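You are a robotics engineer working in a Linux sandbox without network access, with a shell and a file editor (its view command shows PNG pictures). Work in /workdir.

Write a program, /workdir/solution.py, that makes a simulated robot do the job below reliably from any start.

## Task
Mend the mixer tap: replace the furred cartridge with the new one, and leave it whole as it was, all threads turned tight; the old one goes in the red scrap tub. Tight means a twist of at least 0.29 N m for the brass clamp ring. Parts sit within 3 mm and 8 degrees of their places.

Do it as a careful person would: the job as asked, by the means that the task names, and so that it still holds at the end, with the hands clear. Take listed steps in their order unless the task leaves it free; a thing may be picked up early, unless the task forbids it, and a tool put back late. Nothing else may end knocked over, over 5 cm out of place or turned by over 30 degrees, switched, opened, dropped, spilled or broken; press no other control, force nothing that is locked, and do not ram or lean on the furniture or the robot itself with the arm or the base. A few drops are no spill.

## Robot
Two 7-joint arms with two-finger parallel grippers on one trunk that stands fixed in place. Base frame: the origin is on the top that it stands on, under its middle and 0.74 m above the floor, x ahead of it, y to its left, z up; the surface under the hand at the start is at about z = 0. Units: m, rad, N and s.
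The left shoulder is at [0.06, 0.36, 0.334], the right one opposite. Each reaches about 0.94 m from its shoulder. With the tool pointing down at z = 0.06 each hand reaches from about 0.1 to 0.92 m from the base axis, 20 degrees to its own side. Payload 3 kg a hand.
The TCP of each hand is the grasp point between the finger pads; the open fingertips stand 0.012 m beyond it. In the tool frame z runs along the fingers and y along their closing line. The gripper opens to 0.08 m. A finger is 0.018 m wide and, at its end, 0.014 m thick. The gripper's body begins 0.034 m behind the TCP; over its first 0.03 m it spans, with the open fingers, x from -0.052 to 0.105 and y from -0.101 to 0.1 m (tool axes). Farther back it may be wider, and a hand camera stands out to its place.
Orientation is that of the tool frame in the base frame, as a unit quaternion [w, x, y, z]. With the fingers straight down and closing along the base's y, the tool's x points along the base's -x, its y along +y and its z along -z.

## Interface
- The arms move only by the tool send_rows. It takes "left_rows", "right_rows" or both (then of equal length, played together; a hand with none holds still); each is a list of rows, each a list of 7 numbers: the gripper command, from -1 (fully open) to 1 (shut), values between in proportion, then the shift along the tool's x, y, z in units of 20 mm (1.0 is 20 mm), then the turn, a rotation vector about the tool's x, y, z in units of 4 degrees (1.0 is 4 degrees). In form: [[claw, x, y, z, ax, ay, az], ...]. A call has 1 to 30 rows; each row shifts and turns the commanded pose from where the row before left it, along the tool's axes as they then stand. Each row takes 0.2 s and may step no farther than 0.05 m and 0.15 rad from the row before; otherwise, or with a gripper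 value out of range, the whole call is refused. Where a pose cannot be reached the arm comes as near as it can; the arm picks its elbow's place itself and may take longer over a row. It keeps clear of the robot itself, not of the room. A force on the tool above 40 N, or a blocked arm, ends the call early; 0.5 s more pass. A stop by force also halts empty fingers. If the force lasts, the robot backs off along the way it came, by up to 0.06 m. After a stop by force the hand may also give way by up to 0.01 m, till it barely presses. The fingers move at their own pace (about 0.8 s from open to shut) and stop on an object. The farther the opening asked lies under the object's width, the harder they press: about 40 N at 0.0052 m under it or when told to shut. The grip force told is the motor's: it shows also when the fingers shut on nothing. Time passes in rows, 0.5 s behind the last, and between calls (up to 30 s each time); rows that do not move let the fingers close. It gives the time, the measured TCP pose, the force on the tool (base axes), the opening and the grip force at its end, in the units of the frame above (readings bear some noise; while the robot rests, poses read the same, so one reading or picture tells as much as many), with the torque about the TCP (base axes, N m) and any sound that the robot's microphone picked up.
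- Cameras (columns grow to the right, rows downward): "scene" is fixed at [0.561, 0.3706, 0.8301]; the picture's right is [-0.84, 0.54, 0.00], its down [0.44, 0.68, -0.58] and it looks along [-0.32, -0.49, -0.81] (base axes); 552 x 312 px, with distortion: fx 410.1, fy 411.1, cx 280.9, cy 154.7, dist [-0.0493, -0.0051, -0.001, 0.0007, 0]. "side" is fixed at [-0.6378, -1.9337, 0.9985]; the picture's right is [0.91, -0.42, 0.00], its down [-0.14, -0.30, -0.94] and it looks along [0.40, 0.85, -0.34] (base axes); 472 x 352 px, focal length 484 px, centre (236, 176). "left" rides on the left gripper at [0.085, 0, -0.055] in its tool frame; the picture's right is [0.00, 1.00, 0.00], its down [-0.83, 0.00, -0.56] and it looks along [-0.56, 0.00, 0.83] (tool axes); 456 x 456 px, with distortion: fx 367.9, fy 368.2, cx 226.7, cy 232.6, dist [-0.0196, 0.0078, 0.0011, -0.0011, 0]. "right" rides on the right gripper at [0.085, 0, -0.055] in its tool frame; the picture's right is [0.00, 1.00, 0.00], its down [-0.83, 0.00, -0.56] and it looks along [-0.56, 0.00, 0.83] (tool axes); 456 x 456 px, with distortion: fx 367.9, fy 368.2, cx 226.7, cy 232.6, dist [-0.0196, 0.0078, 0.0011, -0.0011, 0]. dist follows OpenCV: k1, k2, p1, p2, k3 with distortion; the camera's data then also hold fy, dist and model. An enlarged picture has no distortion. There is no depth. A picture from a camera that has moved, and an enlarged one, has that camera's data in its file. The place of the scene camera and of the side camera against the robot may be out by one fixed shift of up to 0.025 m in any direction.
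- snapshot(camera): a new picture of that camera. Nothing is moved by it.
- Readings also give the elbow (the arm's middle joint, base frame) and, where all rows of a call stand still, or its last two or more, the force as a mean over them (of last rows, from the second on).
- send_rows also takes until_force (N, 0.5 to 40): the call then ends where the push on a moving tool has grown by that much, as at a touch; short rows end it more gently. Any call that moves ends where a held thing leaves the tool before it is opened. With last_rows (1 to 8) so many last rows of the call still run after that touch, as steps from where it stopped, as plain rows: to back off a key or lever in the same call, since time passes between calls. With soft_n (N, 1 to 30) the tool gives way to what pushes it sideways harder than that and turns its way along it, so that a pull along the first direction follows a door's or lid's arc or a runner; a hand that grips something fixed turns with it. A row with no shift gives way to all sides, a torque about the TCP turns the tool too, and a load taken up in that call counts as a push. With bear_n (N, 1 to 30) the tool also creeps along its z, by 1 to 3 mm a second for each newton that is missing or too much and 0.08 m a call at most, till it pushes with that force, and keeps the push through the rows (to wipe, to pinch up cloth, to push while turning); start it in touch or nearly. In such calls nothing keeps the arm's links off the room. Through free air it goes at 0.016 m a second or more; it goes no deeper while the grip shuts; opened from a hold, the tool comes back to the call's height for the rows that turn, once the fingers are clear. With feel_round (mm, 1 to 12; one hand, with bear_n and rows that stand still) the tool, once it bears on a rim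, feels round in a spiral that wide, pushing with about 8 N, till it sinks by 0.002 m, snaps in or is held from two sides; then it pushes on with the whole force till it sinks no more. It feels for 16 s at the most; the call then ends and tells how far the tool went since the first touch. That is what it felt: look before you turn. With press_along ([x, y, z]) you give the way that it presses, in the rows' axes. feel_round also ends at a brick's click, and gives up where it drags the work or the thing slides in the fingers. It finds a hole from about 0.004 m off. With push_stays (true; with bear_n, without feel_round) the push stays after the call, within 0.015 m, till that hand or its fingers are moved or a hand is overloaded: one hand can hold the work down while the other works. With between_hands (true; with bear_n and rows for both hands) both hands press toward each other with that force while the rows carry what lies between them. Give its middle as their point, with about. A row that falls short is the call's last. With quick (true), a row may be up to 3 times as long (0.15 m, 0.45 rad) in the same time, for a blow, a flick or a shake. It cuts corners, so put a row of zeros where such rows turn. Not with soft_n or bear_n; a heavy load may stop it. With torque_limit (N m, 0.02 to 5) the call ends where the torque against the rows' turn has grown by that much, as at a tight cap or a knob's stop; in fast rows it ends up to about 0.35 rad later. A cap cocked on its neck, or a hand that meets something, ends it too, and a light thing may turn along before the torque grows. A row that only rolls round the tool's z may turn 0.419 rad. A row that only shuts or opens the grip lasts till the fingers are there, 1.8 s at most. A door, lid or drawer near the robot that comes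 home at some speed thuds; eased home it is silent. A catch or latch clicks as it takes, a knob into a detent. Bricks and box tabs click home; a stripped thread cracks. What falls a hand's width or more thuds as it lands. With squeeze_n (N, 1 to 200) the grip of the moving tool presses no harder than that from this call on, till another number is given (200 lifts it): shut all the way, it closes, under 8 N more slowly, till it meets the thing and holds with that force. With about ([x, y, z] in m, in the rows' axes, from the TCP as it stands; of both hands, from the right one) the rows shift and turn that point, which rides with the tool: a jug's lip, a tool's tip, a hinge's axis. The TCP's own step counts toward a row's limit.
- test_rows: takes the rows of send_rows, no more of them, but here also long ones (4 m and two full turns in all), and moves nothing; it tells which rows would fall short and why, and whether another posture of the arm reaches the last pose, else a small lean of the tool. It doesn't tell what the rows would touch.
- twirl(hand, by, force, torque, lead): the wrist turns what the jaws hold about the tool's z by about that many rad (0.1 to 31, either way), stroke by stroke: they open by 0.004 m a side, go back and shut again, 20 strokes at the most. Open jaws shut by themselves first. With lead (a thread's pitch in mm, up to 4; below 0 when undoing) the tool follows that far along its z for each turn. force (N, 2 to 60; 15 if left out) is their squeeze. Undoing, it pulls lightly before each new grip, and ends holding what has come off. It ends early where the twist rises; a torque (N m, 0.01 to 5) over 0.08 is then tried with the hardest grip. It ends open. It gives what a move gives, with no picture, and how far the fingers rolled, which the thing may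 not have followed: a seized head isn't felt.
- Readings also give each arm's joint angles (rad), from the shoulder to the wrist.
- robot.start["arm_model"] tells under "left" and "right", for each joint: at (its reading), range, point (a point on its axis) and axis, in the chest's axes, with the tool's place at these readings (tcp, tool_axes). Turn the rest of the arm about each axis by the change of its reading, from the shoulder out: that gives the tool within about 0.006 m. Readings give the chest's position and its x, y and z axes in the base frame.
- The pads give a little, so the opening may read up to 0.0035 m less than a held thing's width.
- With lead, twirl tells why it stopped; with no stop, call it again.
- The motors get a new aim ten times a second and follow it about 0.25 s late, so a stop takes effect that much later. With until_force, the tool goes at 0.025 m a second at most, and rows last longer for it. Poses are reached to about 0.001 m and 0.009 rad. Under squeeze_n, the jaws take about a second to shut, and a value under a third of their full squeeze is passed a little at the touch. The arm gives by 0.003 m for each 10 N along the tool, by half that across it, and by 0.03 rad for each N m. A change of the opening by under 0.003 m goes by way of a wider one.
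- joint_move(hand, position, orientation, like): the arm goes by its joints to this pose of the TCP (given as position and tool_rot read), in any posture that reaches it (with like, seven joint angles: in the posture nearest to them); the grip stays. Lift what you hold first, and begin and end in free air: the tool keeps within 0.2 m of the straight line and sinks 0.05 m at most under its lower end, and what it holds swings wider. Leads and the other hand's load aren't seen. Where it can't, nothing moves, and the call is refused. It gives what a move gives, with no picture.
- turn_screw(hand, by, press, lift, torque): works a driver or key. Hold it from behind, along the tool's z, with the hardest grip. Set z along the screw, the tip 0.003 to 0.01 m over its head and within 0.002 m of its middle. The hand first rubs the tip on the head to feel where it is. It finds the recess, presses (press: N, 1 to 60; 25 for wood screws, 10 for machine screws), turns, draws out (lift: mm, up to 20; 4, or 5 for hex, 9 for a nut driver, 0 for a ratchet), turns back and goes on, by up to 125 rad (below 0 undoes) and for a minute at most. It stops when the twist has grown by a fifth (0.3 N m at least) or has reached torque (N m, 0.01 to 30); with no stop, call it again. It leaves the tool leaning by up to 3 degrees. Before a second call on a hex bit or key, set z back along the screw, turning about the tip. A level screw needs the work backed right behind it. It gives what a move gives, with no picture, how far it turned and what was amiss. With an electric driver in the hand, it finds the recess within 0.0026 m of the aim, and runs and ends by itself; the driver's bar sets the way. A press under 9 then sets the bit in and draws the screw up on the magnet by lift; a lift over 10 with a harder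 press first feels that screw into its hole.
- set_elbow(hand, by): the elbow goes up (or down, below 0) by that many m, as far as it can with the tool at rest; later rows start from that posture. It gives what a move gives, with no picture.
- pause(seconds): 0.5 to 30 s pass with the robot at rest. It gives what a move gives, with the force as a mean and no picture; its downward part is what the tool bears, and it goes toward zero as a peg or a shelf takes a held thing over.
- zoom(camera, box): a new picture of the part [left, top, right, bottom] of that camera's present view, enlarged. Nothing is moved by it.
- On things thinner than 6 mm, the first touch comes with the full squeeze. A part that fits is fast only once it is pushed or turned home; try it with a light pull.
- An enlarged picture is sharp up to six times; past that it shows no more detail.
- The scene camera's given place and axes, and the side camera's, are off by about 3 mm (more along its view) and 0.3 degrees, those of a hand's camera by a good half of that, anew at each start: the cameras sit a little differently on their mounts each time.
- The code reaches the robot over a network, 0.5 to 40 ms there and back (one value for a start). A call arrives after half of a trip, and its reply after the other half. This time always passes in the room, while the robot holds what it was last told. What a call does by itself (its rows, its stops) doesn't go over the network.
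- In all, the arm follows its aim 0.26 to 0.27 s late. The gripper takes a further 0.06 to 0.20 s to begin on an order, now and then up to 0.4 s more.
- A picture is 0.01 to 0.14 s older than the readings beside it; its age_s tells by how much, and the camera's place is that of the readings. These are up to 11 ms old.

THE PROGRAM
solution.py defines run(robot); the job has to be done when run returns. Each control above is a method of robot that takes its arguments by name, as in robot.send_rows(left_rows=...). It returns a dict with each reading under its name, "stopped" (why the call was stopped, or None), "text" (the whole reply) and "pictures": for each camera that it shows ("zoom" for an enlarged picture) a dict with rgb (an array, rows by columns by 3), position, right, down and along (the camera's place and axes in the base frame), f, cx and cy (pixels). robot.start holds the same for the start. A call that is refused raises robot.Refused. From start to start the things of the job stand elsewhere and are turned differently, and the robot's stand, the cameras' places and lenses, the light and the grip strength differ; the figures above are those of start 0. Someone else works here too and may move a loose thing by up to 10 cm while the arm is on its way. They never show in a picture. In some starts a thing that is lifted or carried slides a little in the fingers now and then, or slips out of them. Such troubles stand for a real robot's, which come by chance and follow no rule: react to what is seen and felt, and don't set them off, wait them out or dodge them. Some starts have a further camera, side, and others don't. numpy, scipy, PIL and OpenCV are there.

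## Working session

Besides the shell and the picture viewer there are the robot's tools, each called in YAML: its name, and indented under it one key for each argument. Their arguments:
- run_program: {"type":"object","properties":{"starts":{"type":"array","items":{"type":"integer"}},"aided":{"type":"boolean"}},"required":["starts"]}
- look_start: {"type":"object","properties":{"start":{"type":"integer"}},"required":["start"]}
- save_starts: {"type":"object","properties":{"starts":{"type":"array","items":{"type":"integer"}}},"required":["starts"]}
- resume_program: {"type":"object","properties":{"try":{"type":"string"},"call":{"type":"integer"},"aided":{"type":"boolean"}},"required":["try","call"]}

Start 0 reads:
time: 0.0
left_position: [0.5693, 0.0353, 0.3738]
left_tool_rot: [0.0, 0.0, 1.0, 0.0]
left_ft_force: [0.0, -0.3, 0.5]
left_wrist_torque: [-0.01, -0.02, 0.01]
left_finger_gap: 0.0801
left_finger_force: 0.0
left_joint angles: [0.506, 0.145, 0.065, 1.777, -0.01, 1.222, 0.574]
left_elbow: [0.1654, 0.294, 0.6353]
right_position: [0.4947, -0.3673, 0.3868]
right_tool_rot: [-0.001, -0.001, 1.0, -0.002]
right_ft_force: [0.2, 0.2, -0.6]
right_wrist_torque: [-0.01, 0.0, -0.02]
right_finger_gap: 0.0799
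right_finger_force: 0.0
right_joint angles: [-0.007, -0.379, -0.007, 2.327, -0.005, 1.197, -0.012]
right_elbow: [0.0208, -0.3609, 0.6562]
chest position: [0.0001, 0.0001, 0.334]
chest axes: [[1.0, 0.0, 0.0], [0.0, 1.0, 0.0], [0.0, 0.0, 1.0]]
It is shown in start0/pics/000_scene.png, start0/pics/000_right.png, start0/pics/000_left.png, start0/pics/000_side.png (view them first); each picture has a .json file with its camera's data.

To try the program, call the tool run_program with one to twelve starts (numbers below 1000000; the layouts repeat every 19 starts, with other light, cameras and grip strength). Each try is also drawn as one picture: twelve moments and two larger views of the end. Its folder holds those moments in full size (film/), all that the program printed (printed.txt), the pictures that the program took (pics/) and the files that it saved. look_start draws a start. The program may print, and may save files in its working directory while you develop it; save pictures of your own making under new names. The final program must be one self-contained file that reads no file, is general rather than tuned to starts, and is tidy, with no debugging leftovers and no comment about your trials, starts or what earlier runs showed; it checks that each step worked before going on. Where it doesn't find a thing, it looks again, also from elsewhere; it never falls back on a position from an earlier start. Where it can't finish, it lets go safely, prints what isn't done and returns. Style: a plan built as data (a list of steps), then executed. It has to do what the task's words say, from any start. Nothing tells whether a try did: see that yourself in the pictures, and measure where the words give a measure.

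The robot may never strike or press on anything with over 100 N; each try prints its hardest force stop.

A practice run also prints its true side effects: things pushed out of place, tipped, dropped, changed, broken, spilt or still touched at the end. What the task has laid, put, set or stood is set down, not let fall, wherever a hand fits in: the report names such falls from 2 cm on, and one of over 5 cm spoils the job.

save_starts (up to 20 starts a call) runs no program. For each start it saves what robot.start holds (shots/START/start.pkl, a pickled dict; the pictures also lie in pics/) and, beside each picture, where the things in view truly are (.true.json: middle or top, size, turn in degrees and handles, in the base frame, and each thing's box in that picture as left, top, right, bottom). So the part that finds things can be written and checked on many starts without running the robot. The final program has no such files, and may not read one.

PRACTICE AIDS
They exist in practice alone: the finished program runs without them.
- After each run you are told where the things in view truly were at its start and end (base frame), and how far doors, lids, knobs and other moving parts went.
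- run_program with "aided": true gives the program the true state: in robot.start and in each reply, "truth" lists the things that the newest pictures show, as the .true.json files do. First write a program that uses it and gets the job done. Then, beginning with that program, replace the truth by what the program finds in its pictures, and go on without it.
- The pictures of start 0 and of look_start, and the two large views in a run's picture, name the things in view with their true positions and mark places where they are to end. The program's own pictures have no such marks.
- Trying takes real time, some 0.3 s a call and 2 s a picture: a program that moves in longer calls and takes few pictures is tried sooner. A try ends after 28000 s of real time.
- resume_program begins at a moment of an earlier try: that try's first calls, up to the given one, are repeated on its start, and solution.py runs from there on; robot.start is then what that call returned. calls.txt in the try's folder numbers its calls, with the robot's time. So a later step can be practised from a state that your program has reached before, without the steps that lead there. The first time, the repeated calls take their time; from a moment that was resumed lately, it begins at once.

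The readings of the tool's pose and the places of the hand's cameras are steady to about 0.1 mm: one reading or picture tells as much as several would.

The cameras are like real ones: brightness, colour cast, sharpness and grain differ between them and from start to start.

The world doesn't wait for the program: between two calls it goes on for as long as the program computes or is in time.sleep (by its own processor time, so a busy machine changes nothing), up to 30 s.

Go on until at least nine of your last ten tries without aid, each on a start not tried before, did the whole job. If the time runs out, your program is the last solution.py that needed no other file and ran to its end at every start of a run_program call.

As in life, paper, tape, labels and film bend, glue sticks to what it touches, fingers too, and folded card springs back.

```bash
cd /workdir; ls -laR . | head -50; for f in start0/pics/*.json; do echo $f; cat $f; echo; done; nproc; free -g; python3 -V
```

```text
.:
total 16
drwxr-xr-x  4 agent agent 4096 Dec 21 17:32 .
drwxr-xr-x 22 root  root  4096 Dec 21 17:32 ..
drwxr-xr-x  2 agent agent 4096 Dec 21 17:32 pics
drwxr-xr-x  3 agent agent 4096 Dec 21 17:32 start0

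./pics:
total 8
drwxr-xr-x 2 agent agent 4096 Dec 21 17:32 .
drwxr-xr-x 4 agent agent 4096 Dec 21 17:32 ..

./start0:
total 12
drwxr-xr-x 3 agent agent 4096 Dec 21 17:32 .
drwxr-xr-x 4 agent agent 4096 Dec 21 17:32 ..
drwxr-xr-x 2 agent agent 4096 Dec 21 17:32 pics

./start0/pics:
total 888
drwxr-xr-x 2 agent agent   4096 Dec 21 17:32 .
drwxr-xr-x 3 agent agent   4096 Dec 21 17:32 ..
-rw-r--r-- 1 agent agent    272 Jan  1  1970 000_left.json
-rw-r--r-- 1 agent agent 224775 Jan  1  1970 000_left.png
-rw-r--r-- 1 agent agent    277 Jan  1  1970 000_right.json
-rw-r--r-- 1 agent agent 203808 Jan  1  1970 000_right.png
-rw-r--r-- 1 agent agent    274 Jan  1  1970 000_scene.json
-rw-r--r-- 1 agent agent 241565 Jan  1  1970 000_scene.png
-rw-r--r-- 1 agent agent    197 Jan  1  1970 000_side.json
-rw-r--r-- 1 agent agent 212796 Jan  1  1970 000_side.png
start0/pics/000_left.json
{"position": [0.4842, 0.0356, 0.43], "right": [-0.0006, 1.0, 0.0003], "down": [0.8267, 0.0004, 0.5626], "along": [0.5626, 0.0005, -0.8267], "f": 367.9, "cx": 226.7, "cy": 232.6, "fy": 368.2, "dist": [-0.0196, 0.0078, 0.0011, -0.0011, 0], "model": "radial", "age_s": 0.039}
start0/pics/000_right.json
{"position": [0.4105, -0.3671, 0.4412], "right": [-0.0018, 1.0, -0.0026], "down": [0.8275, 0.0029, 0.5615], "along": [0.5615, -0.0012, -0.8275], "f": 367.9, "cx": 226.7, "cy": 232.6, "fy": 368.2, "dist": [-0.0196, 0.0078, 0.0011, -0.0011, 0], "model": "radial", "age_s": 0.044}
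start0/pics/000_scene.json
{"position": [0.561, 0.3706, 0.8301], "right": [-0.8416, 0.54, 0.0], "down": [0.4383, 0.6831, -0.5841], "along": [-0.3155, -0.4916, -0.8117], "f": 410.1, "cx": 280.9, "cy": 154.7, "fy": 411.1, "dist": [-0.0493, -0.0051, -0.001, 0.0007, 0], "model": "radial", "age_s": 0.032}
start0/pics/000_side.json
{"position": [-0.6378, -1.9337, 0.9985], "right": [0.9056, -0.4242, 0.0], "down": [-0.1424, -0.304, -0.942], "along": [0.3996, 0.853, -0.3357], "f": 483.6, "cx": 236.0, "cy": 176.0, "age_s": 0.095}
2
               total        used        free      shared  buff/cache   available
Mem:               3           0           3           0           0           3
Swap:              0           0           0
Python 3.13.15
```

View /workdir/start0/pics/000_scene.png

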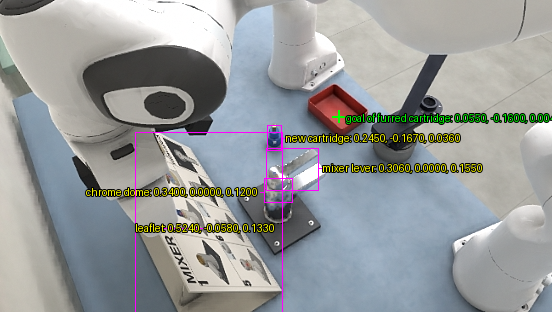

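View /workdir/start0/pics/000_right.png

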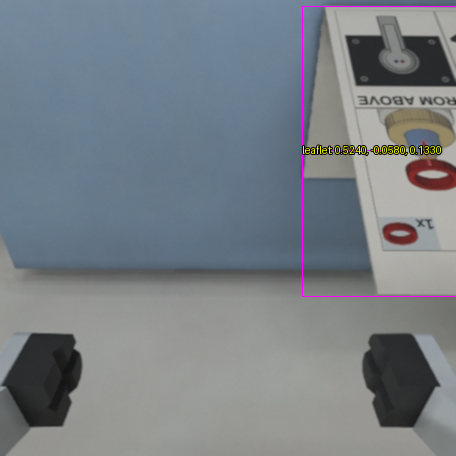

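View /workdir/start0/pics/000_left.png

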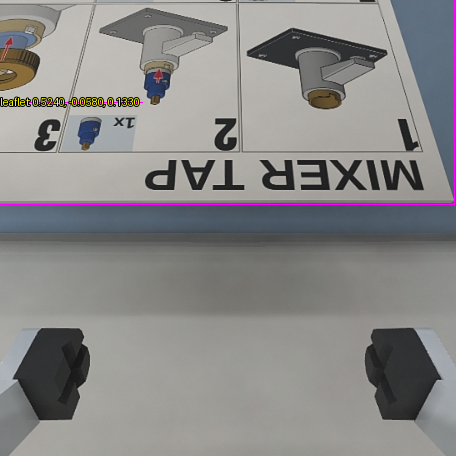

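View /workdir/start0/pics/000_side.png

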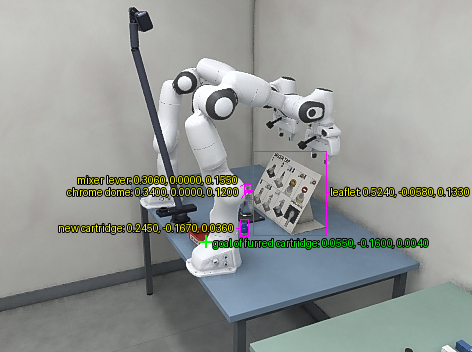

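save_starts:
  starts: [0,1,2,3,4,5,6,7,8,9,10,11,12,13,14,15,16,17,18]

```text
shots/0: start.pkl, pics/000_scene.true.json, pics/000_right.true.json, pics/000_left.true.json, pics/000_side.true.json
shots/1: start.pkl, pics/000_scene.true.json, pics/000_right.true.json, pics/000_left.true.json, pics/000_side.true.json
shots/2: start.pkl, pics/000_scene.true.json, pics/000_right.true.json, pics/000_left.true.json, pics/000_side.true.json
shots/3: start.pkl, pics/000_scene.true.json, pics/000_right.true.json, pics/000_left.true.json, pics/000_side.true.json
shots/4: start.pkl, pics/000_scene.true.json, pics/000_right.true.json, pics/000_left.true.json, pics/000_side.true.json
shots/5: start.pkl, pics/000_scene.true.json, pics/000_right.true.json, pics/000_left.true.json, pics/000_side.true.json
shots/6: start.pkl, pics/000_scene.true.json, pics/000_right.true.json, pics/000_left.true.json, pics/000_side.true.json
shots/7: start.pkl, pics/000_scene.true.json, pics/000_right.true.json, pics/000_left.true.json, pics/000_side.true.json
shots/8: start.pkl, pics/000_scene.true.json, pics/000_right.true.json, pics/000_left.true.json, pics/000_side.true.json
shots/9: start.pkl, pics/000_scene.true.json, pics/000_right.true.json, pics/000_left.true.json, pics/000_side.true.json
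shots/10: start.pkl, pics/000_scene.true.json, pics/000_right.true.json, pics/000_left.true.json, pics/000_side.true.json
shots/11: start.pkl, pics/000_scene.true.json, pics/000_right.true.json, pics/000_left.true.json, pics/000_side.true.json
shots/12: start.pkl, pics/000_scene.true.json, pics/000_right.true.json, pics/000_left.true.json, pics/000_side.true.json
shots/13: start.pkl, pics/000_scene.true.json, pics/000_right.true.json, pics/000_left.true.json, pics/000_side.true.json
shots/14: start.pkl, pics/000_scene.true.json, pics/000_right.true.json, pics/000_left.true.json, pics/000_side.true.json
shots/15: start.pkl, pics/000_scene.true.json, pics/000_right.true.json, pics/000_left.true.json, pics/000_side.true.json
shots/16: start.pkl, pics/000_scene.true.json, pics/000_right.true.json, pics/000_left.true.json, pics/000_side.true.json
shots/17: start.pkl, pics/000_scene.true.json, pics/000_right.true.json, pics/000_left.true.json, pics/000_side.true.json
shots/18: start.pkl, pics/000_scene.true.json, pics/000_right.true.json, pics/000_left.true.json, pics/000_side.true.json
```

```bash
cd /workdir; ls -R shots/0; cat shots/0/pics/*.true.json; python3 -c "
import pickle
d=pickle.load(open('shots/0/start.pkl','rb'))
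for k,v in d.items():
    if k=='pictures':
        for c,p in v.items(): print(c,{a:(b if a!='rgb' else b.shape) for a,b in p.items()})
    else: print(k,repr(v))
"; pip list 2>/dev/null
```

```text
shots/0:
pics
start.pkl

shots/0/pics:
000_left.json
000_left.png
000_left.true.json
000_right.json
000_right.png
000_right.true.json
000_scene.json
000_scene.png
000_scene.true.json
000_side.json
000_side.png
000_side.true.json
{"time_s": 0.0, "things": [{"name": "new cartridge", "centre": [0.245, -0.167, 0.036], "size": [0.035, 0.038, 0.072], "yaw": 152.0, "tilt": 0, "foot_top_z": [0.0, 0.073]}, {"name": "chrome dome", "centre": [0.34, 0.0, 0.12], "size": [0.054, 0.054, 0.034], "yaw": -90.0, "tilt": 0, "foot_top_z": [0.103, 0.137]}, {"name": "mixer lever", "centre": [0.306, 0.0, 0.155], "size": [0.042, 0.109, 0.033], "yaw": -90.0, "tilt": 0, "foot_top_z": [0.139, 0.172]}, {"name": "red scrap tub", "top": [0.055, -0.16, 0.004], "size": [0.12, 0.09], "yaw": 96.0}, {"name": "leaflet", "centre": [0.524, -0.058, 0.133], "size": [0.42, 0.193, 0.265], "yaw": -90.0, "tilt": 0, "foot_top_z": [0.0, 0.265], "box": [-10, -2, 454, 204]}]}{"time_s": 0.0, "things": [{"name": "new cartridge", "centre": [0.245, -0.167, 0.036], "size": [0.035, 0.038, 0.072], "yaw": 152.0, "tilt": 0, "foot_top_z": [0.0, 0.073]}, {"name": "chrome dome", "centre": [0.34, 0.0, 0.12], "size": [0.054, 0.054, 0.034], "yaw": -90.0, "tilt": 0, "foot_top_z": [0.103, 0.137]}, {"name": "mixer lever", "centre": [0.306, 0.0, 0.155], "size": [0.042, 0.109, 0.033], "yaw": -90.0, "tilt": 0, "foot_top_z": [0.139, 0.172]}, {"name": "red scrap tub", "top": [0.055, -0.16, 0.004], "size": [0.12, 0.09], "yaw": 96.0}, {"name": "leaflet", "centre": [0.524, -0.058, 0.133], "size": [0.42, 0.193, 0.265], "yaw": -90.0, "tilt": 0, "foot_top_z":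 [0.0, 0.265], "box": [302, 6, 462, 296]}]}{"time_s": 0.0, "things": [{"name": "new cartridge", "centre": [0.245, -0.167, 0.036], "size": [0.035, 0.038, 0.072], "yaw": 152.0, "tilt": 0, "foot_top_z": [0.0, 0.073], "box": [267, 125, 281, 150]}, {"name": "chrome dome", "centre": [0.34, 0.0, 0.12], "size": [0.054, 0.054, 0.034], "yaw": -90.0, "tilt": 0, "foot_top_z": [0.103, 0.137], "box": [264, 178, 292, 202]}, {"name": "mixer lever", "centre": [0.306, 0.0, 0.155], "size": [0.042, 0.109, 0.033], "yaw": -90.0, "tilt": 0, "foot_top_z": [0.139, 0.172], "box": [266, 148, 318, 190]}, {"name": "red scrap tub", "top": [0.055, -0.16, 0.004], "size": [0.12, 0.09], "yaw": 96.0}, {"name": "leaflet", "centre": [0.524, -0.058, 0.133], "size": [0.42, 0.193, 0.265], "yaw": -90.0, "tilt": 0, "foot_top_z": [0.0, 0.265], "box": [135, 132, 282, 321]}]}{"time_s": 0.0, "things": [{"name": "new cartridge", "centre": [0.245, -0.167, 0.036], "size": [0.035, 0.038, 0.072], "yaw": 152.0, "tilt": 0, "foot_top_z": [0.0, 0.073], "box": [240, 219, 248, 236]}, {"name": "chrome dome", "centre": [0.34, 0.0, 0.12], "size": [0.054, 0.054, 0.034], "yaw": -90.0, "tilt": 0, "foot_top_z": [0.103, 0.137], "box": [245, 190, 253, 199]}, {"name": "mixer lever", "centre": [0.306, 0.0, 0.155], "size": [0.042, 0.109, 0.033], "yaw": -90.0, "tilt": 0, "foot_top_z": [0.139, 0.172], "box": [244, 184, 251, 192]}, {"name": "red scrap tub", "top": [0.055, -0.16, 0.004], "size": [0.12, 0.09], "yaw": 96.0}, {"name": "leaflet", "centre": [0.524, -0.058, 0.133], "size": [0.42, 0.193, 0.265], "yaw": -90.0, "tilt": 0, "foot_top_z": [0.0, 0.265], "box": [253, 151, 326, 235]}]}stopped None
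text 'time: 0.0\nleft_position: [0.5693, 0.0353, 0.3738]\nleft_tool_rot: [0.0, 0.0, 1.0, 0.0]\nleft_ft_force: [0.0, -0.3, 0.5]\nleft_wrist_torque: [-0.01, -0.02, 0.01]\nleft_finger_gap: 0.0801\nleft_finger_force: 0.0\nleft_joint angles: [0.506, 0.145, 0.065, 1.777, -0.01, 1.222, 0.574]\nleft_elbow: [0.1654, 0.294, 0.6353]\nright_position: [0.4947, -0.3673, 0.3868]\nright_tool_rot: [-0.001, -0.001, 1.0, -0.002]\nright_ft_force: [0.2, 0.2, -0.6]\nright_wrist_torque: [-0.01, 0.0, -0.02]\nright_finger_gap: 0.0799\nright_finger_force: 0.0\nright_joint angles: [-0.007, -0.379, -0.007, 2.327, -0.005, 1.197, -0.012]\nright_elbow: [0.0208, -0.3609, 0.6562]\nchest position: [0.0001, 0.0001, 0.334]\nchest axes: [[1.0, 0.0, 0.0], [0.0, 1.0, 0.0], [0.0, 0.0, 1.0]]'
time 0.0
left_position [0.5693, 0.0353, 0.3738]
left_tool_rot [0.0, 0.0, 1.0, 0.0]
left_ft_force [0.0, -0.3, 0.5]
left_wrist_torque [-0.01, -0.02, 0.01]
left_finger_gap 0.0801
left_finger_force 0.0
left_joint angles [0.506, 0.145, 0.065, 1.777, -0.01, 1.222, 0.574]
left_elbow [0.1654, 0.294, 0.6353]
right_position [0.4947, -0.3673, 0.3868]
right_tool_rot [-0.001, -0.001, 1.0, -0.002]
right_ft_force [0.2, 0.2, -0.6]
right_wrist_torque [-0.01, 0.0, -0.02]
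right_finger_gap 0.0799
right_finger_force 0.0
right_joint angles [-0.007, -0.379, -0.007, 2.327, -0.005, 1.197, -0.012]
right_elbow [0.0208, -0.3609, 0.6562]
chest position [0.0001, 0.0001, 0.334]
chest axes [[1.0, 0.0, 0.0], [0.0, 1.0, 0.0], [0.0, 0.0, 1.0]]
scene {'position': array([0.561 , 0.3706, 0.8301]), 'right': array([-0.8416,  0.54  ,  0.    ]), 'down': array([ 0.4383,  0.6831, -0.5841]), 'along': array([-0.3155, -0.4916, -0.8117]), 'f': 410.1, 'cx': 280.9, 'cy': 154.7, 'fy': 411.1, 'dist': array([-0.0493, -0.0051, -0.001 ,  0.0007,  0.    ]), 'model': 'radial', 'age_s': 0.032, 'rgb': (312, 552, 3)}
right {'position': array([ 0.4105, -0.3671,  0.4412]), 'right': array([-0.0018,  1.    , -0.0026]), 'down': array([0.8275, 0.0029, 0.5615]), 'along': array([ 0.5615, -0.0012, -0.8275]), 'f': 367.9, 'cx': 226.7, 'cy': 232.6, 'fy': 368.2, 'dist': array([-0.0196,  0.0078,  0.0011, -0.0011,  0.    ]), 'model': 'radial', 'age_s': 0.044, 'rgb': (456, 456, 3)}
left {'position': array([0.4842, 0.0356, 0.43  ]), 'right': array([-6.e-04,  1.e+00,  3.e-04]), 'down': array([8.267e-01, 4.000e-04, 5.626e-01]), 'along': array([ 5.626e-01,  5.000e-04, -8.267e-01]), 'f': 367.9, 'cx': 226.7, 'cy': 232.6, 'fy': 368.2, 'dist': array([-0.0196,  0.0078,  0.0011, -0.0011,  0.    ]), 'model': 'radial', 'age_s': 0.039, 'rgb': (456, 456, 3)}
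side {'position': array([-0.6378, -1.9337,  0.9985]), 'right': array([ 0.9056, -0.4242,  0.    ]), 'down': array([-0.1424, -0.304 , -0.942 ]), 'along': array([ 0.3996,  0.853 , -0.3357]), 'f': 483.6, 'cx': 236.0, 'cy': 176.0, 'age_s': 0.095, 'rgb': (352, 472, 3)}
arm_model {'left': {'at': [0.50615, 0.14434, 0.0651, 1.7764, -0.00995, 1.22103, 0.57404], 'range': [[-2.86234, 2.86234], [-1.72788, 1.72788], [-2.86234, 2.86234], [0.10472, 3.03687], [-2.86234, 2.86234], [-0.57596, 3.12414], [-3.64774, 2.07694]], 'point': [[0.06, 0.36, 0.0], [0.06, 0.36, 0.0], [0.0998, 0.338, 0.3128], [0.1684, 0.2938, 0.3009], [0.4955, 0.0832, 0.2469], [0.4955, 0.0832, 0.2469], [0.5694, 0.0354, 0.1399]], 'axis': [[0.0, 0.0, -1.0], [0.4848, 0.8746, 0.0], [-0.1258, 0.0697, -0.9896], [0.5402, 0.8415, -0.0094], [-0.7889, 0.5102, 0.3426], [0.543, 0.8397, -0.0001], [0.0, 0.0001, 1.0]], 'slides': [False, False, False, False, False, False, False], 'tcp': [0.5694, 0.0354, 0.0399], 'tool_axes': [[-1.0, 0.0, 0.0], [0.0, 1.0, -0.0001], [0.0, -0.0001, -1.0]]}, 'right': {'at': [-0.00716, -0.37961, -0.00733, 2.32583, -0.00611, 1.19695, -0.01274], 'range': [[-2.86234, 2.86234], [-1.72788, 1.72788], [-2.86234, 2.86234], [0.10472, 3.03687], [-2.86234, 2.86234], [-0.57596, 3.12414], [-3.64774, 2.07694]], 'point': [[0.06, -0.36, 0.0], [0.06, -0.36, 0.0], [-0.0571, -0.3592, 0.2935], [0.0196, -0.3603, 0.3241], [0.407, -0.3655, 0.26], [0.407, -0.3655, 0.26], [0.4948, -0.3669, 0.1529]], 'axis': [[0.0, 0.0, 1.0], [0.0071, 1.0, 0.0], [-0.3705, 0.0026, 0.9288], [0.0139, 0.9999, 0.0027], [0.9303, -0.012, -0.3667], [0.0117, 0.9999, -0.0029], [-0.0017, -0.0029, -1.0]], 'slides': [False, False, False, False, False, False, False], 'tcp': [0.4947, -0.3672, 0.0529], 'tool_axes': [[-1.0, -0.0011, 0.0017], [-0.0011, 1.0, -0.0029],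 [-0.0017, -0.0029, -1.0]]}}
```

```bash
cd /workdir; python3 -c "
import json,pickle,numpy as np
from PIL import Image
for s in range(19):
    t=json.load(open(f'shots/{s}/pics/000_scene.true.json'))
    d=pickle.load(open(f'shots/{s}/start.pkl','rb'))
    print(s, 'L',d['left_position'],'R',d['right_position'],'scene',d['pictures']['scene']['position'],list(d['pictures']), d['chest position'])
    for th in t['things']: print('   ',th['name'],th.get('centre',th.get('top')),th['size'],th['yaw'],th.get('box'))
ims=[pickle.load(open(f'shots/{s}/start.pkl','rb'))['pictures']['scene']['rgb'] for s in range(19)]
print([i.shape for i in ims])
W=np.zeros((312*4,552*3,3),np.uint8)
for k in range(2):
    W[:]=0
    for i,im in enumerate(ims[k*12:k*12+12]):
        W[(i//3)*312:(i//3)*312+im.shape[0],(i%3)*552:(i%3)*552+im.shape[1]]=im
    Image.fromarray(W).save(f'/tmp/m{k}.png')
"
```

```text
0 L [0.5693, 0.0353, 0.3738] R [0.4947, -0.3673, 0.3868] scene [0.561  0.3706 0.8301] ['scene', 'right', 'left', 'side'] [0.0001, 0.0001, 0.334]
    new cartridge [0.245, -0.167, 0.036] [0.035, 0.038, 0.072] 152.0 [267, 125, 281, 150]
    chrome dome [0.34, 0.0, 0.12] [0.054, 0.054, 0.034] -90.0 [264, 178, 292, 202]
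    mixer lever [0.306, 0.0, 0.155] [0.042, 0.109, 0.033] -90.0 [266, 148, 318, 190]
    red scrap tub [0.055, -0.16, 0.004] [0.12, 0.09] 96.0 None
    leaflet [0.524, -0.058, 0.133] [0.42, 0.193, 0.265] -90.0 [135, 132, 282, 321]
1 L [0.4817, -0.0579, 0.4406] R [0.3566, -0.4255, 0.4003] scene [0.7193 0.6532 0.953 ] ['scene', 'right', 'left', 'side'] [0.0001, -0.0, 0.334]
    new cartridge [0.236, 0.018, 0.036] [0.035, 0.038, 0.072] -62.0 [306, 220, 318, 243]
    chrome dome [0.06, -0.2, 0.12] [0.054, 0.054, 0.034] 90.0 [311, 145, 328, 159]
    mixer lever [0.093, -0.2, 0.155] [0.042, 0.109, 0.033] 90.0 [296, 136, 326, 149]
    red scrap tub [0.345, -0.04, 0.004] [0.12, 0.09] -84.0 None
2 L [0.5072, -0.0828, 0.4425] R [0.4303, -0.534, 0.4017] scene [0.8295 0.5592 0.8912] ['scene', 'right', 'left', 'side'] [-0.0002, -0.0001, 0.3338]
    new cartridge [0.136, -0.012, 0.036] [0.035, 0.038, 0.072] -124.0 [346, 198, 361, 220]
    chrome dome [0.01, -0.15, 0.12] [0.054, 0.054, 0.034] 90.0 [346, 144, 364, 157]
    mixer lever [0.043, -0.15, 0.155] [0.042, 0.109, 0.033] 90.0 [334, 133, 363, 147]
    red scrap tub [0.295, 0.01, 0.004] [0.12, 0.09] -84.0 None
3 L [0.4841, 0.0333, 0.4193] R [0.4409, -0.2841, 0.3992] scene [0.1872 0.6392 0.8813] ['scene', 'right', 'left', 'side'] [0.0002, -0.0, 0.3341]
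    new cartridge [0.389, -0.232, 0.036] [0.035, 0.038, 0.072] -69.0 [276, 137, 287, 157]
    chrome dome [0.34, 0.0, 0.12] [0.054, 0.054, 0.034] -90.0 [270, 178, 291, 197]
    mixer lever [0.306, 0.0, 0.155] [0.042, 0.109, 0.033] -90.0 [272, 168, 315, 186]
    red scrap tub [0.055, -0.16, 0.004] [0.12, 0.09] 96.0 None
    leaflet [0.579, 0.107, 0.133] [0.42, 0.193, 0.265] -102.0 [82, 106, 254, 309]
4 L [0.4829, -0.0473, 0.396] R [0.4515, -0.4676, 0.4082] scene [0.7062 0.3468 0.6551] ['scene', 'right', 'left', 'side'] [0.0001, -0.0001, 0.334]
    new cartridge [0.123, -0.122, 0.036] [0.035, 0.038, 0.072] 133.0 [328, 196, 343, 222]
    chrome dome [0.01, -0.2, 0.12] [0.054, 0.054, 0.034] 90.0 [334, 150, 354, 166]
    mixer lever [0.044, -0.2, 0.155] [0.042, 0.109, 0.033] 90.0 [322, 139, 353, 154]
    red scrap tub [0.295, -0.04, 0.004] [0.12, 0.09] -84.0 None
    red scrap tub [0.295, -0.04, 0.02] [0.13, 0.1, 0.04] 96.0 [277, 233, 347, 296]
5 L [0.5582, 0.2677, 0.4127] R [0.6649, -0.1546, 0.4259] scene [0.0065 0.687  0.6534] ['scene', 'right', 'left', 'side'] [-0.0001, -0.0, 0.3341]
    new cartridge [0.241, -0.013, 0.036] [0.035, 0.038, 0.072] -158.0 [370, 223, 387, 252]
    chrome dome [0.34, 0.1, 0.12] [0.054, 0.054, 0.034] -90.0 [306, 208, 333, 231]
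    mixer lever [0.306, 0.1, 0.155] [0.042, 0.109, 0.033] -90.0 [311, 195, 362, 216]
    red scrap tub [0.239, -0.173, 0.004] [0.12, 0.09] -169.0 None
    leaflet [0.523, 0.119, 0.133] [0.42, 0.193, 0.265] -89.0 [154, 103, 323, 304]
6 L [0.485, -0.013, 0.4183] R [0.3694, -0.5583, 0.3833] scene [0.6431 0.6695 0.9437] ['scene', 'right', 'left', 'side'] [0.0001, -0.0001, 0.3339]
    new cartridge [0.162, 0.054, 0.036] [0.035, 0.038, 0.072] 84.0 [334, 224, 348, 247]
    chrome dome [0.06, -0.2, 0.12] [0.054, 0.054, 0.034] 90.0 [322, 145, 340, 160]
    mixer lever [0.094, -0.2, 0.155] [0.042, 0.109, 0.033] 90.0 [306, 136, 338, 150]
    red scrap tub [0.345, -0.04, 0.004] [0.12, 0.09] -84.0 None
    red scrap tub [0.345, -0.04, 0.02] [0.13, 0.1, 0.04] 96.0 [244, 210, 295, 260]
7 L [0.5182, 0.1414, 0.3967] R [0.4452, -0.3367, 0.3949] scene [-0.4527 -0.4533  1.2357] ['scene', 'right', 'left', 'side'] [0.0, 0.0001, 0.3341]
    new cartridge [0.209, -0.041, 0.036] [0.035, 0.038, 0.072] 81.0 [277, 186, 287, 203]
    chrome dome [0.34, 0.0, 0.12] [0.054, 0.054, 0.034] -90.0 [285, 143, 301, 157]
    mixer lever [0.306, 0.0, 0.155] [0.042, 0.109, 0.033] -90.0 [277, 136, 299, 157]
    red scrap tub [0.055, -0.16, 0.004] [0.12, 0.09] 96.0 None
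    leaflet [0.54, -0.044, 0.133] [0.42, 0.193, 0.265] -107.0 [276, 52, 367, 150]
8 L [0.4843, -0.0301, 0.3956] R [0.4648, -0.5025, 0.4074] scene [0.4579 0.4258 0.7604] ['scene', 'right', 'left', 'side'] [-0.0001, 0.0002, 0.3341]
    new cartridge [0.123, -0.042, 0.036] [0.035, 0.038, 0.072] -95.0 [323, 197, 341, 225]
    chrome dome [0.01, -0.15, 0.12] [0.054, 0.054, 0.034] 90.0 [341, 133, 364, 152]
    mixer lever [0.043, -0.15, 0.155] [0.042, 0.109, 0.033] 90.0 [320, 120, 364, 139]
    red scrap tub [0.295, 0.01, 0.004] [0.12, 0.09] -84.0 None
    red scrap tub [0.295, 0.01, 0.02] [0.13, 0.1, 0.04] 96.0 [239, 225, 310, 299]
9 L [0.4822, 0.0531, 0.4009] R [0.5247, -0.3754, 0.4468] scene [ 0.0458 -0.8872  0.7139] ['scene', 'right', 'left', 'side'] [0.0, -0.0002, 0.334]
    new cartridge [0.37, -0.243, 0.036] [0.035, 0.038, 0.072] 151.0 [340, 240, 357, 269]
    chrome dome [0.34, 0.0, 0.12] [0.054, 0.054, 0.034] -90.0 [297, 164, 318, 181]
    mixer lever [0.306, 0.0, 0.155] [0.042, 0.109, 0.033] -90.0 [275, 153, 316, 168]
    red scrap tub [0.055, -0.16, 0.004] [0.12, 0.09] 96.0 None
    leaflet [0.602, 0.012, 0.133] [0.42, 0.193, 0.265] -83.0 [329, 82, 473, 242]
10 L [0.5858, 0.02, 0.3639] R [0.4783, -0.4038, 0.4401] scene [-0.1954  0.2258  0.9149] ['scene', 'right', 'left', 'side'] [0.0002, -0.0, 0.334]
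    new cartridge [0.253, -0.256, 0.036] [0.035, 0.038, 0.072] -142.0 [295, 176, 306, 195]
    chrome dome [0.34, 0.0, 0.12] [0.054, 0.054, 0.034] -90.0 [207, 191, 227, 209]
    mixer lever [0.306, 0.0, 0.155] [0.042, 0.109, 0.033] -90.0 [207, 183, 237, 210]
    red scrap tub [0.055, -0.16, 0.004] [0.12, 0.09] 96.0 None
    leaflet [0.53, -0.093, 0.133] [0.42, 0.193, 0.265] -89.0 [129, 76, 274, 223]
11 L [0.4769, -0.0875, 0.3907] R [0.4317, -0.4958, 0.4467] scene [1.2915 1.0885 1.5013] ['scene', 'right', 'left', 'side'] [-0.0001, 0.0001, 0.3341]
    new cartridge [0.113, 0.078, 0.036] [0.035, 0.038, 0.072] -152.0 [329, 185, 337, 198]
    chrome dome [0.01, -0.15, 0.12] [0.054, 0.054, 0.034] 90.0 [313, 147, 324, 156]
    mixer lever [0.044, -0.15, 0.155] [0.042, 0.109, 0.033] 90.0 [306, 141, 324, 150]
    red scrap tub [0.295, 0.01, 0.004] [0.12, 0.09] -84.0 None
    red scrap tub [0.295, 0.01, 0.02] [0.13, 0.1, 0.04] 96.0 [283, 189, 313, 215]
12 L [0.594, 0.1407, 0.3551] R [0.4449, -0.3726, 0.3744] scene [0.4244 0.5707 0.861 ] ['scene', 'right', 'left', 'side'] [0.0, 0.0, 0.3339]
    new cartridge [0.22, -0.116, 0.036] [0.035, 0.038, 0.072] -130.0 [274, 115, 287, 137]
    chrome dome [0.34, 0.0, 0.12] [0.054, 0.054, 0.034] -90.0 [236, 138, 259, 159]
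    mixer lever [0.306, 0.0, 0.155] [0.042, 0.109, 0.033] -90.0 [238, 122, 282, 148]
    red scrap tub [0.055, -0.16, 0.004] [0.12, 0.09] 96.0 None
    leaflet [0.589, 0.084, 0.133] [0.42, 0.193, 0.265] -104.0 [70, 100, 208, 309]
13 L [0.565, 0.1011, 0.4566] R [0.4045, -0.3167, 0.4438] scene [-0.009  -0.7314  0.869 ] ['scene', 'right', 'left', 'side'] [-0.0001, -0.0001, 0.334]
    new cartridge [0.225, -0.09, 0.036] [0.035, 0.038, 0.072] -7.0 [252, 197, 266, 221]
    chrome dome [0.34, 0.0, 0.12] [0.054, 0.054, 0.034] -90.0 [273, 145, 295, 162]
    mixer lever [0.306, 0.0, 0.155] [0.042, 0.109, 0.033] -90.0 [252, 134, 292, 150]
    red scrap tub [0.055, -0.16, 0.004] [0.12, 0.09] 96.0 None
    leaflet [0.622, -0.052, 0.133] [0.42, 0.193, 0.265] -95.0 [318, 63, 459, 226]
14 L [0.4806, 0.066, 0.3972] R [0.4156, -0.3552, 0.4233] scene [0.5936 0.6159 0.688 ] ['scene', 'right', 'left', 'side'] [0.0001, 0.0001, 0.334]
    new cartridge [0.263, -0.238, 0.036] [0.035, 0.038, 0.072] -141.0 [235, 118, 246, 139]
    chrome dome [0.34, 0.0, 0.12] [0.054, 0.054, 0.034] -90.0 [237, 149, 259, 167]
    mixer lever [0.306, 0.0, 0.155] [0.042, 0.109, 0.033] -90.0 [239, 128, 278, 155]
    red scrap tub [0.055, -0.16, 0.004] [0.12, 0.09] 96.0 None
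    leaflet [0.556, 0.099, 0.133] [0.42, 0.193, 0.265] -99.0 [131, 112, 249, 325]
15 L [0.4817, 0.0575, 0.4343] R [0.4485, -0.3107, 0.3519] scene [-0.0671 -0.7183  0.7664] ['scene', 'right', 'left', 'side'] [0.0, 0.0001, 0.3339]
    new cartridge [0.287, -0.201, 0.036] [0.035, 0.038, 0.072] -59.0 [330, 225, 346, 253]
    chrome dome [0.34, 0.0, 0.12] [0.054, 0.054, 0.034] -90.0 [311, 146, 334, 165]
    mixer lever [0.306, 0.0, 0.155] [0.042, 0.109, 0.033] -90.0 [289, 134, 332, 152]
    red scrap tub [0.055, -0.16, 0.004] [0.12, 0.09] 96.0 None
    leaflet [0.565, 0.126, 0.133] [0.42, 0.193, 0.265] -91.0 [312, 34, 440, 195]
16 L [0.5584, 0.04, 0.3698] R [0.4141, -0.3771, 0.3662] scene [0.3411 0.4908 0.8817] ['scene', 'right', 'left', 'side'] [0.0002, -0.0001, 0.3341]
    new cartridge [0.214, -0.228, 0.036] [0.035, 0.038, 0.072] 3.0 [286, 51, 299, 74]
    chrome dome [0.34, 0.0, 0.12] [0.054, 0.054, 0.034] -90.0 [240, 114, 266, 135]
    mixer lever [0.306, 0.0, 0.155] [0.042, 0.109, 0.033] -90.0 [242, 98, 293, 123]
    red scrap tub [0.055, -0.16, 0.004] [0.12, 0.09] 96.0 None
    leaflet [0.52, 0.096, 0.133] [0.42, 0.193, 0.265] -92.0 [109, 45, 228, 289]
17 L [0.4023, 0.3299, 0.3753] R [0.4968, -0.1351, 0.4547] scene [ 0.2391 -0.5975  0.7503] ['scene', 'right', 'left', 'side'] [-0.0002, 0.0001, 0.3339]
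    new cartridge [0.209, -0.147, 0.036] [0.035, 0.038, 0.072] -133.0 [247, 259, 263, 286]
    chrome dome [0.29, 0.15, 0.12] [0.054, 0.054, 0.034] -90.0 [266, 148, 287, 166]
    mixer lever [0.256, 0.15, 0.155] [0.042, 0.109, 0.033] -90.0 [243, 137, 284, 154]
    red scrap tub [0.162, -0.035, 0.004] [0.12, 0.09] -176.0 None
    leaflet [0.547, 0.119, 0.133] [0.42, 0.193, 0.265] -79.0 [309, 69, 453, 253]
18 L [0.4837, 0.0374, 0.3799] R [0.4964, -0.4149, 0.3948] scene [-0.6006  0.4401  1.0384] ['scene', 'right', 'left', 'side'] [0.0001, -0.0, 0.334]
    new cartridge [0.33, -0.284, 0.036] [0.035, 0.038, 0.072] -158.0 [293, 157, 302, 175]
    chrome dome [0.34, 0.0, 0.12] [0.054, 0.054, 0.034] -90.0 [220, 173, 237, 186]
    mixer lever [0.306, 0.0, 0.155] [0.042, 0.109, 0.033] -90.0 [220, 163, 243, 182]
    red scrap tub [0.055, -0.16, 0.004] [0.12, 0.09] 96.0 None
    leaflet [0.567, 0.051, 0.133] [0.42, 0.193, 0.265] -74.0 [135, 86, 245, 209]
[(312, 552, 3), (312, 552, 3), (312, 552, 3), (312, 552, 3), (312, 552, 3), (312, 552, 3), (312, 552, 3), (312, 552, 3), (312, 552, 3), (312, 552, 3), (312, 552, 3), (312, 552, 3), (312, 552, 3), (312, 552, 3), (312, 552, 3), (312, 552, 3), (312, 552, 3), (312, 552, 3), (312, 552, 3)]
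```

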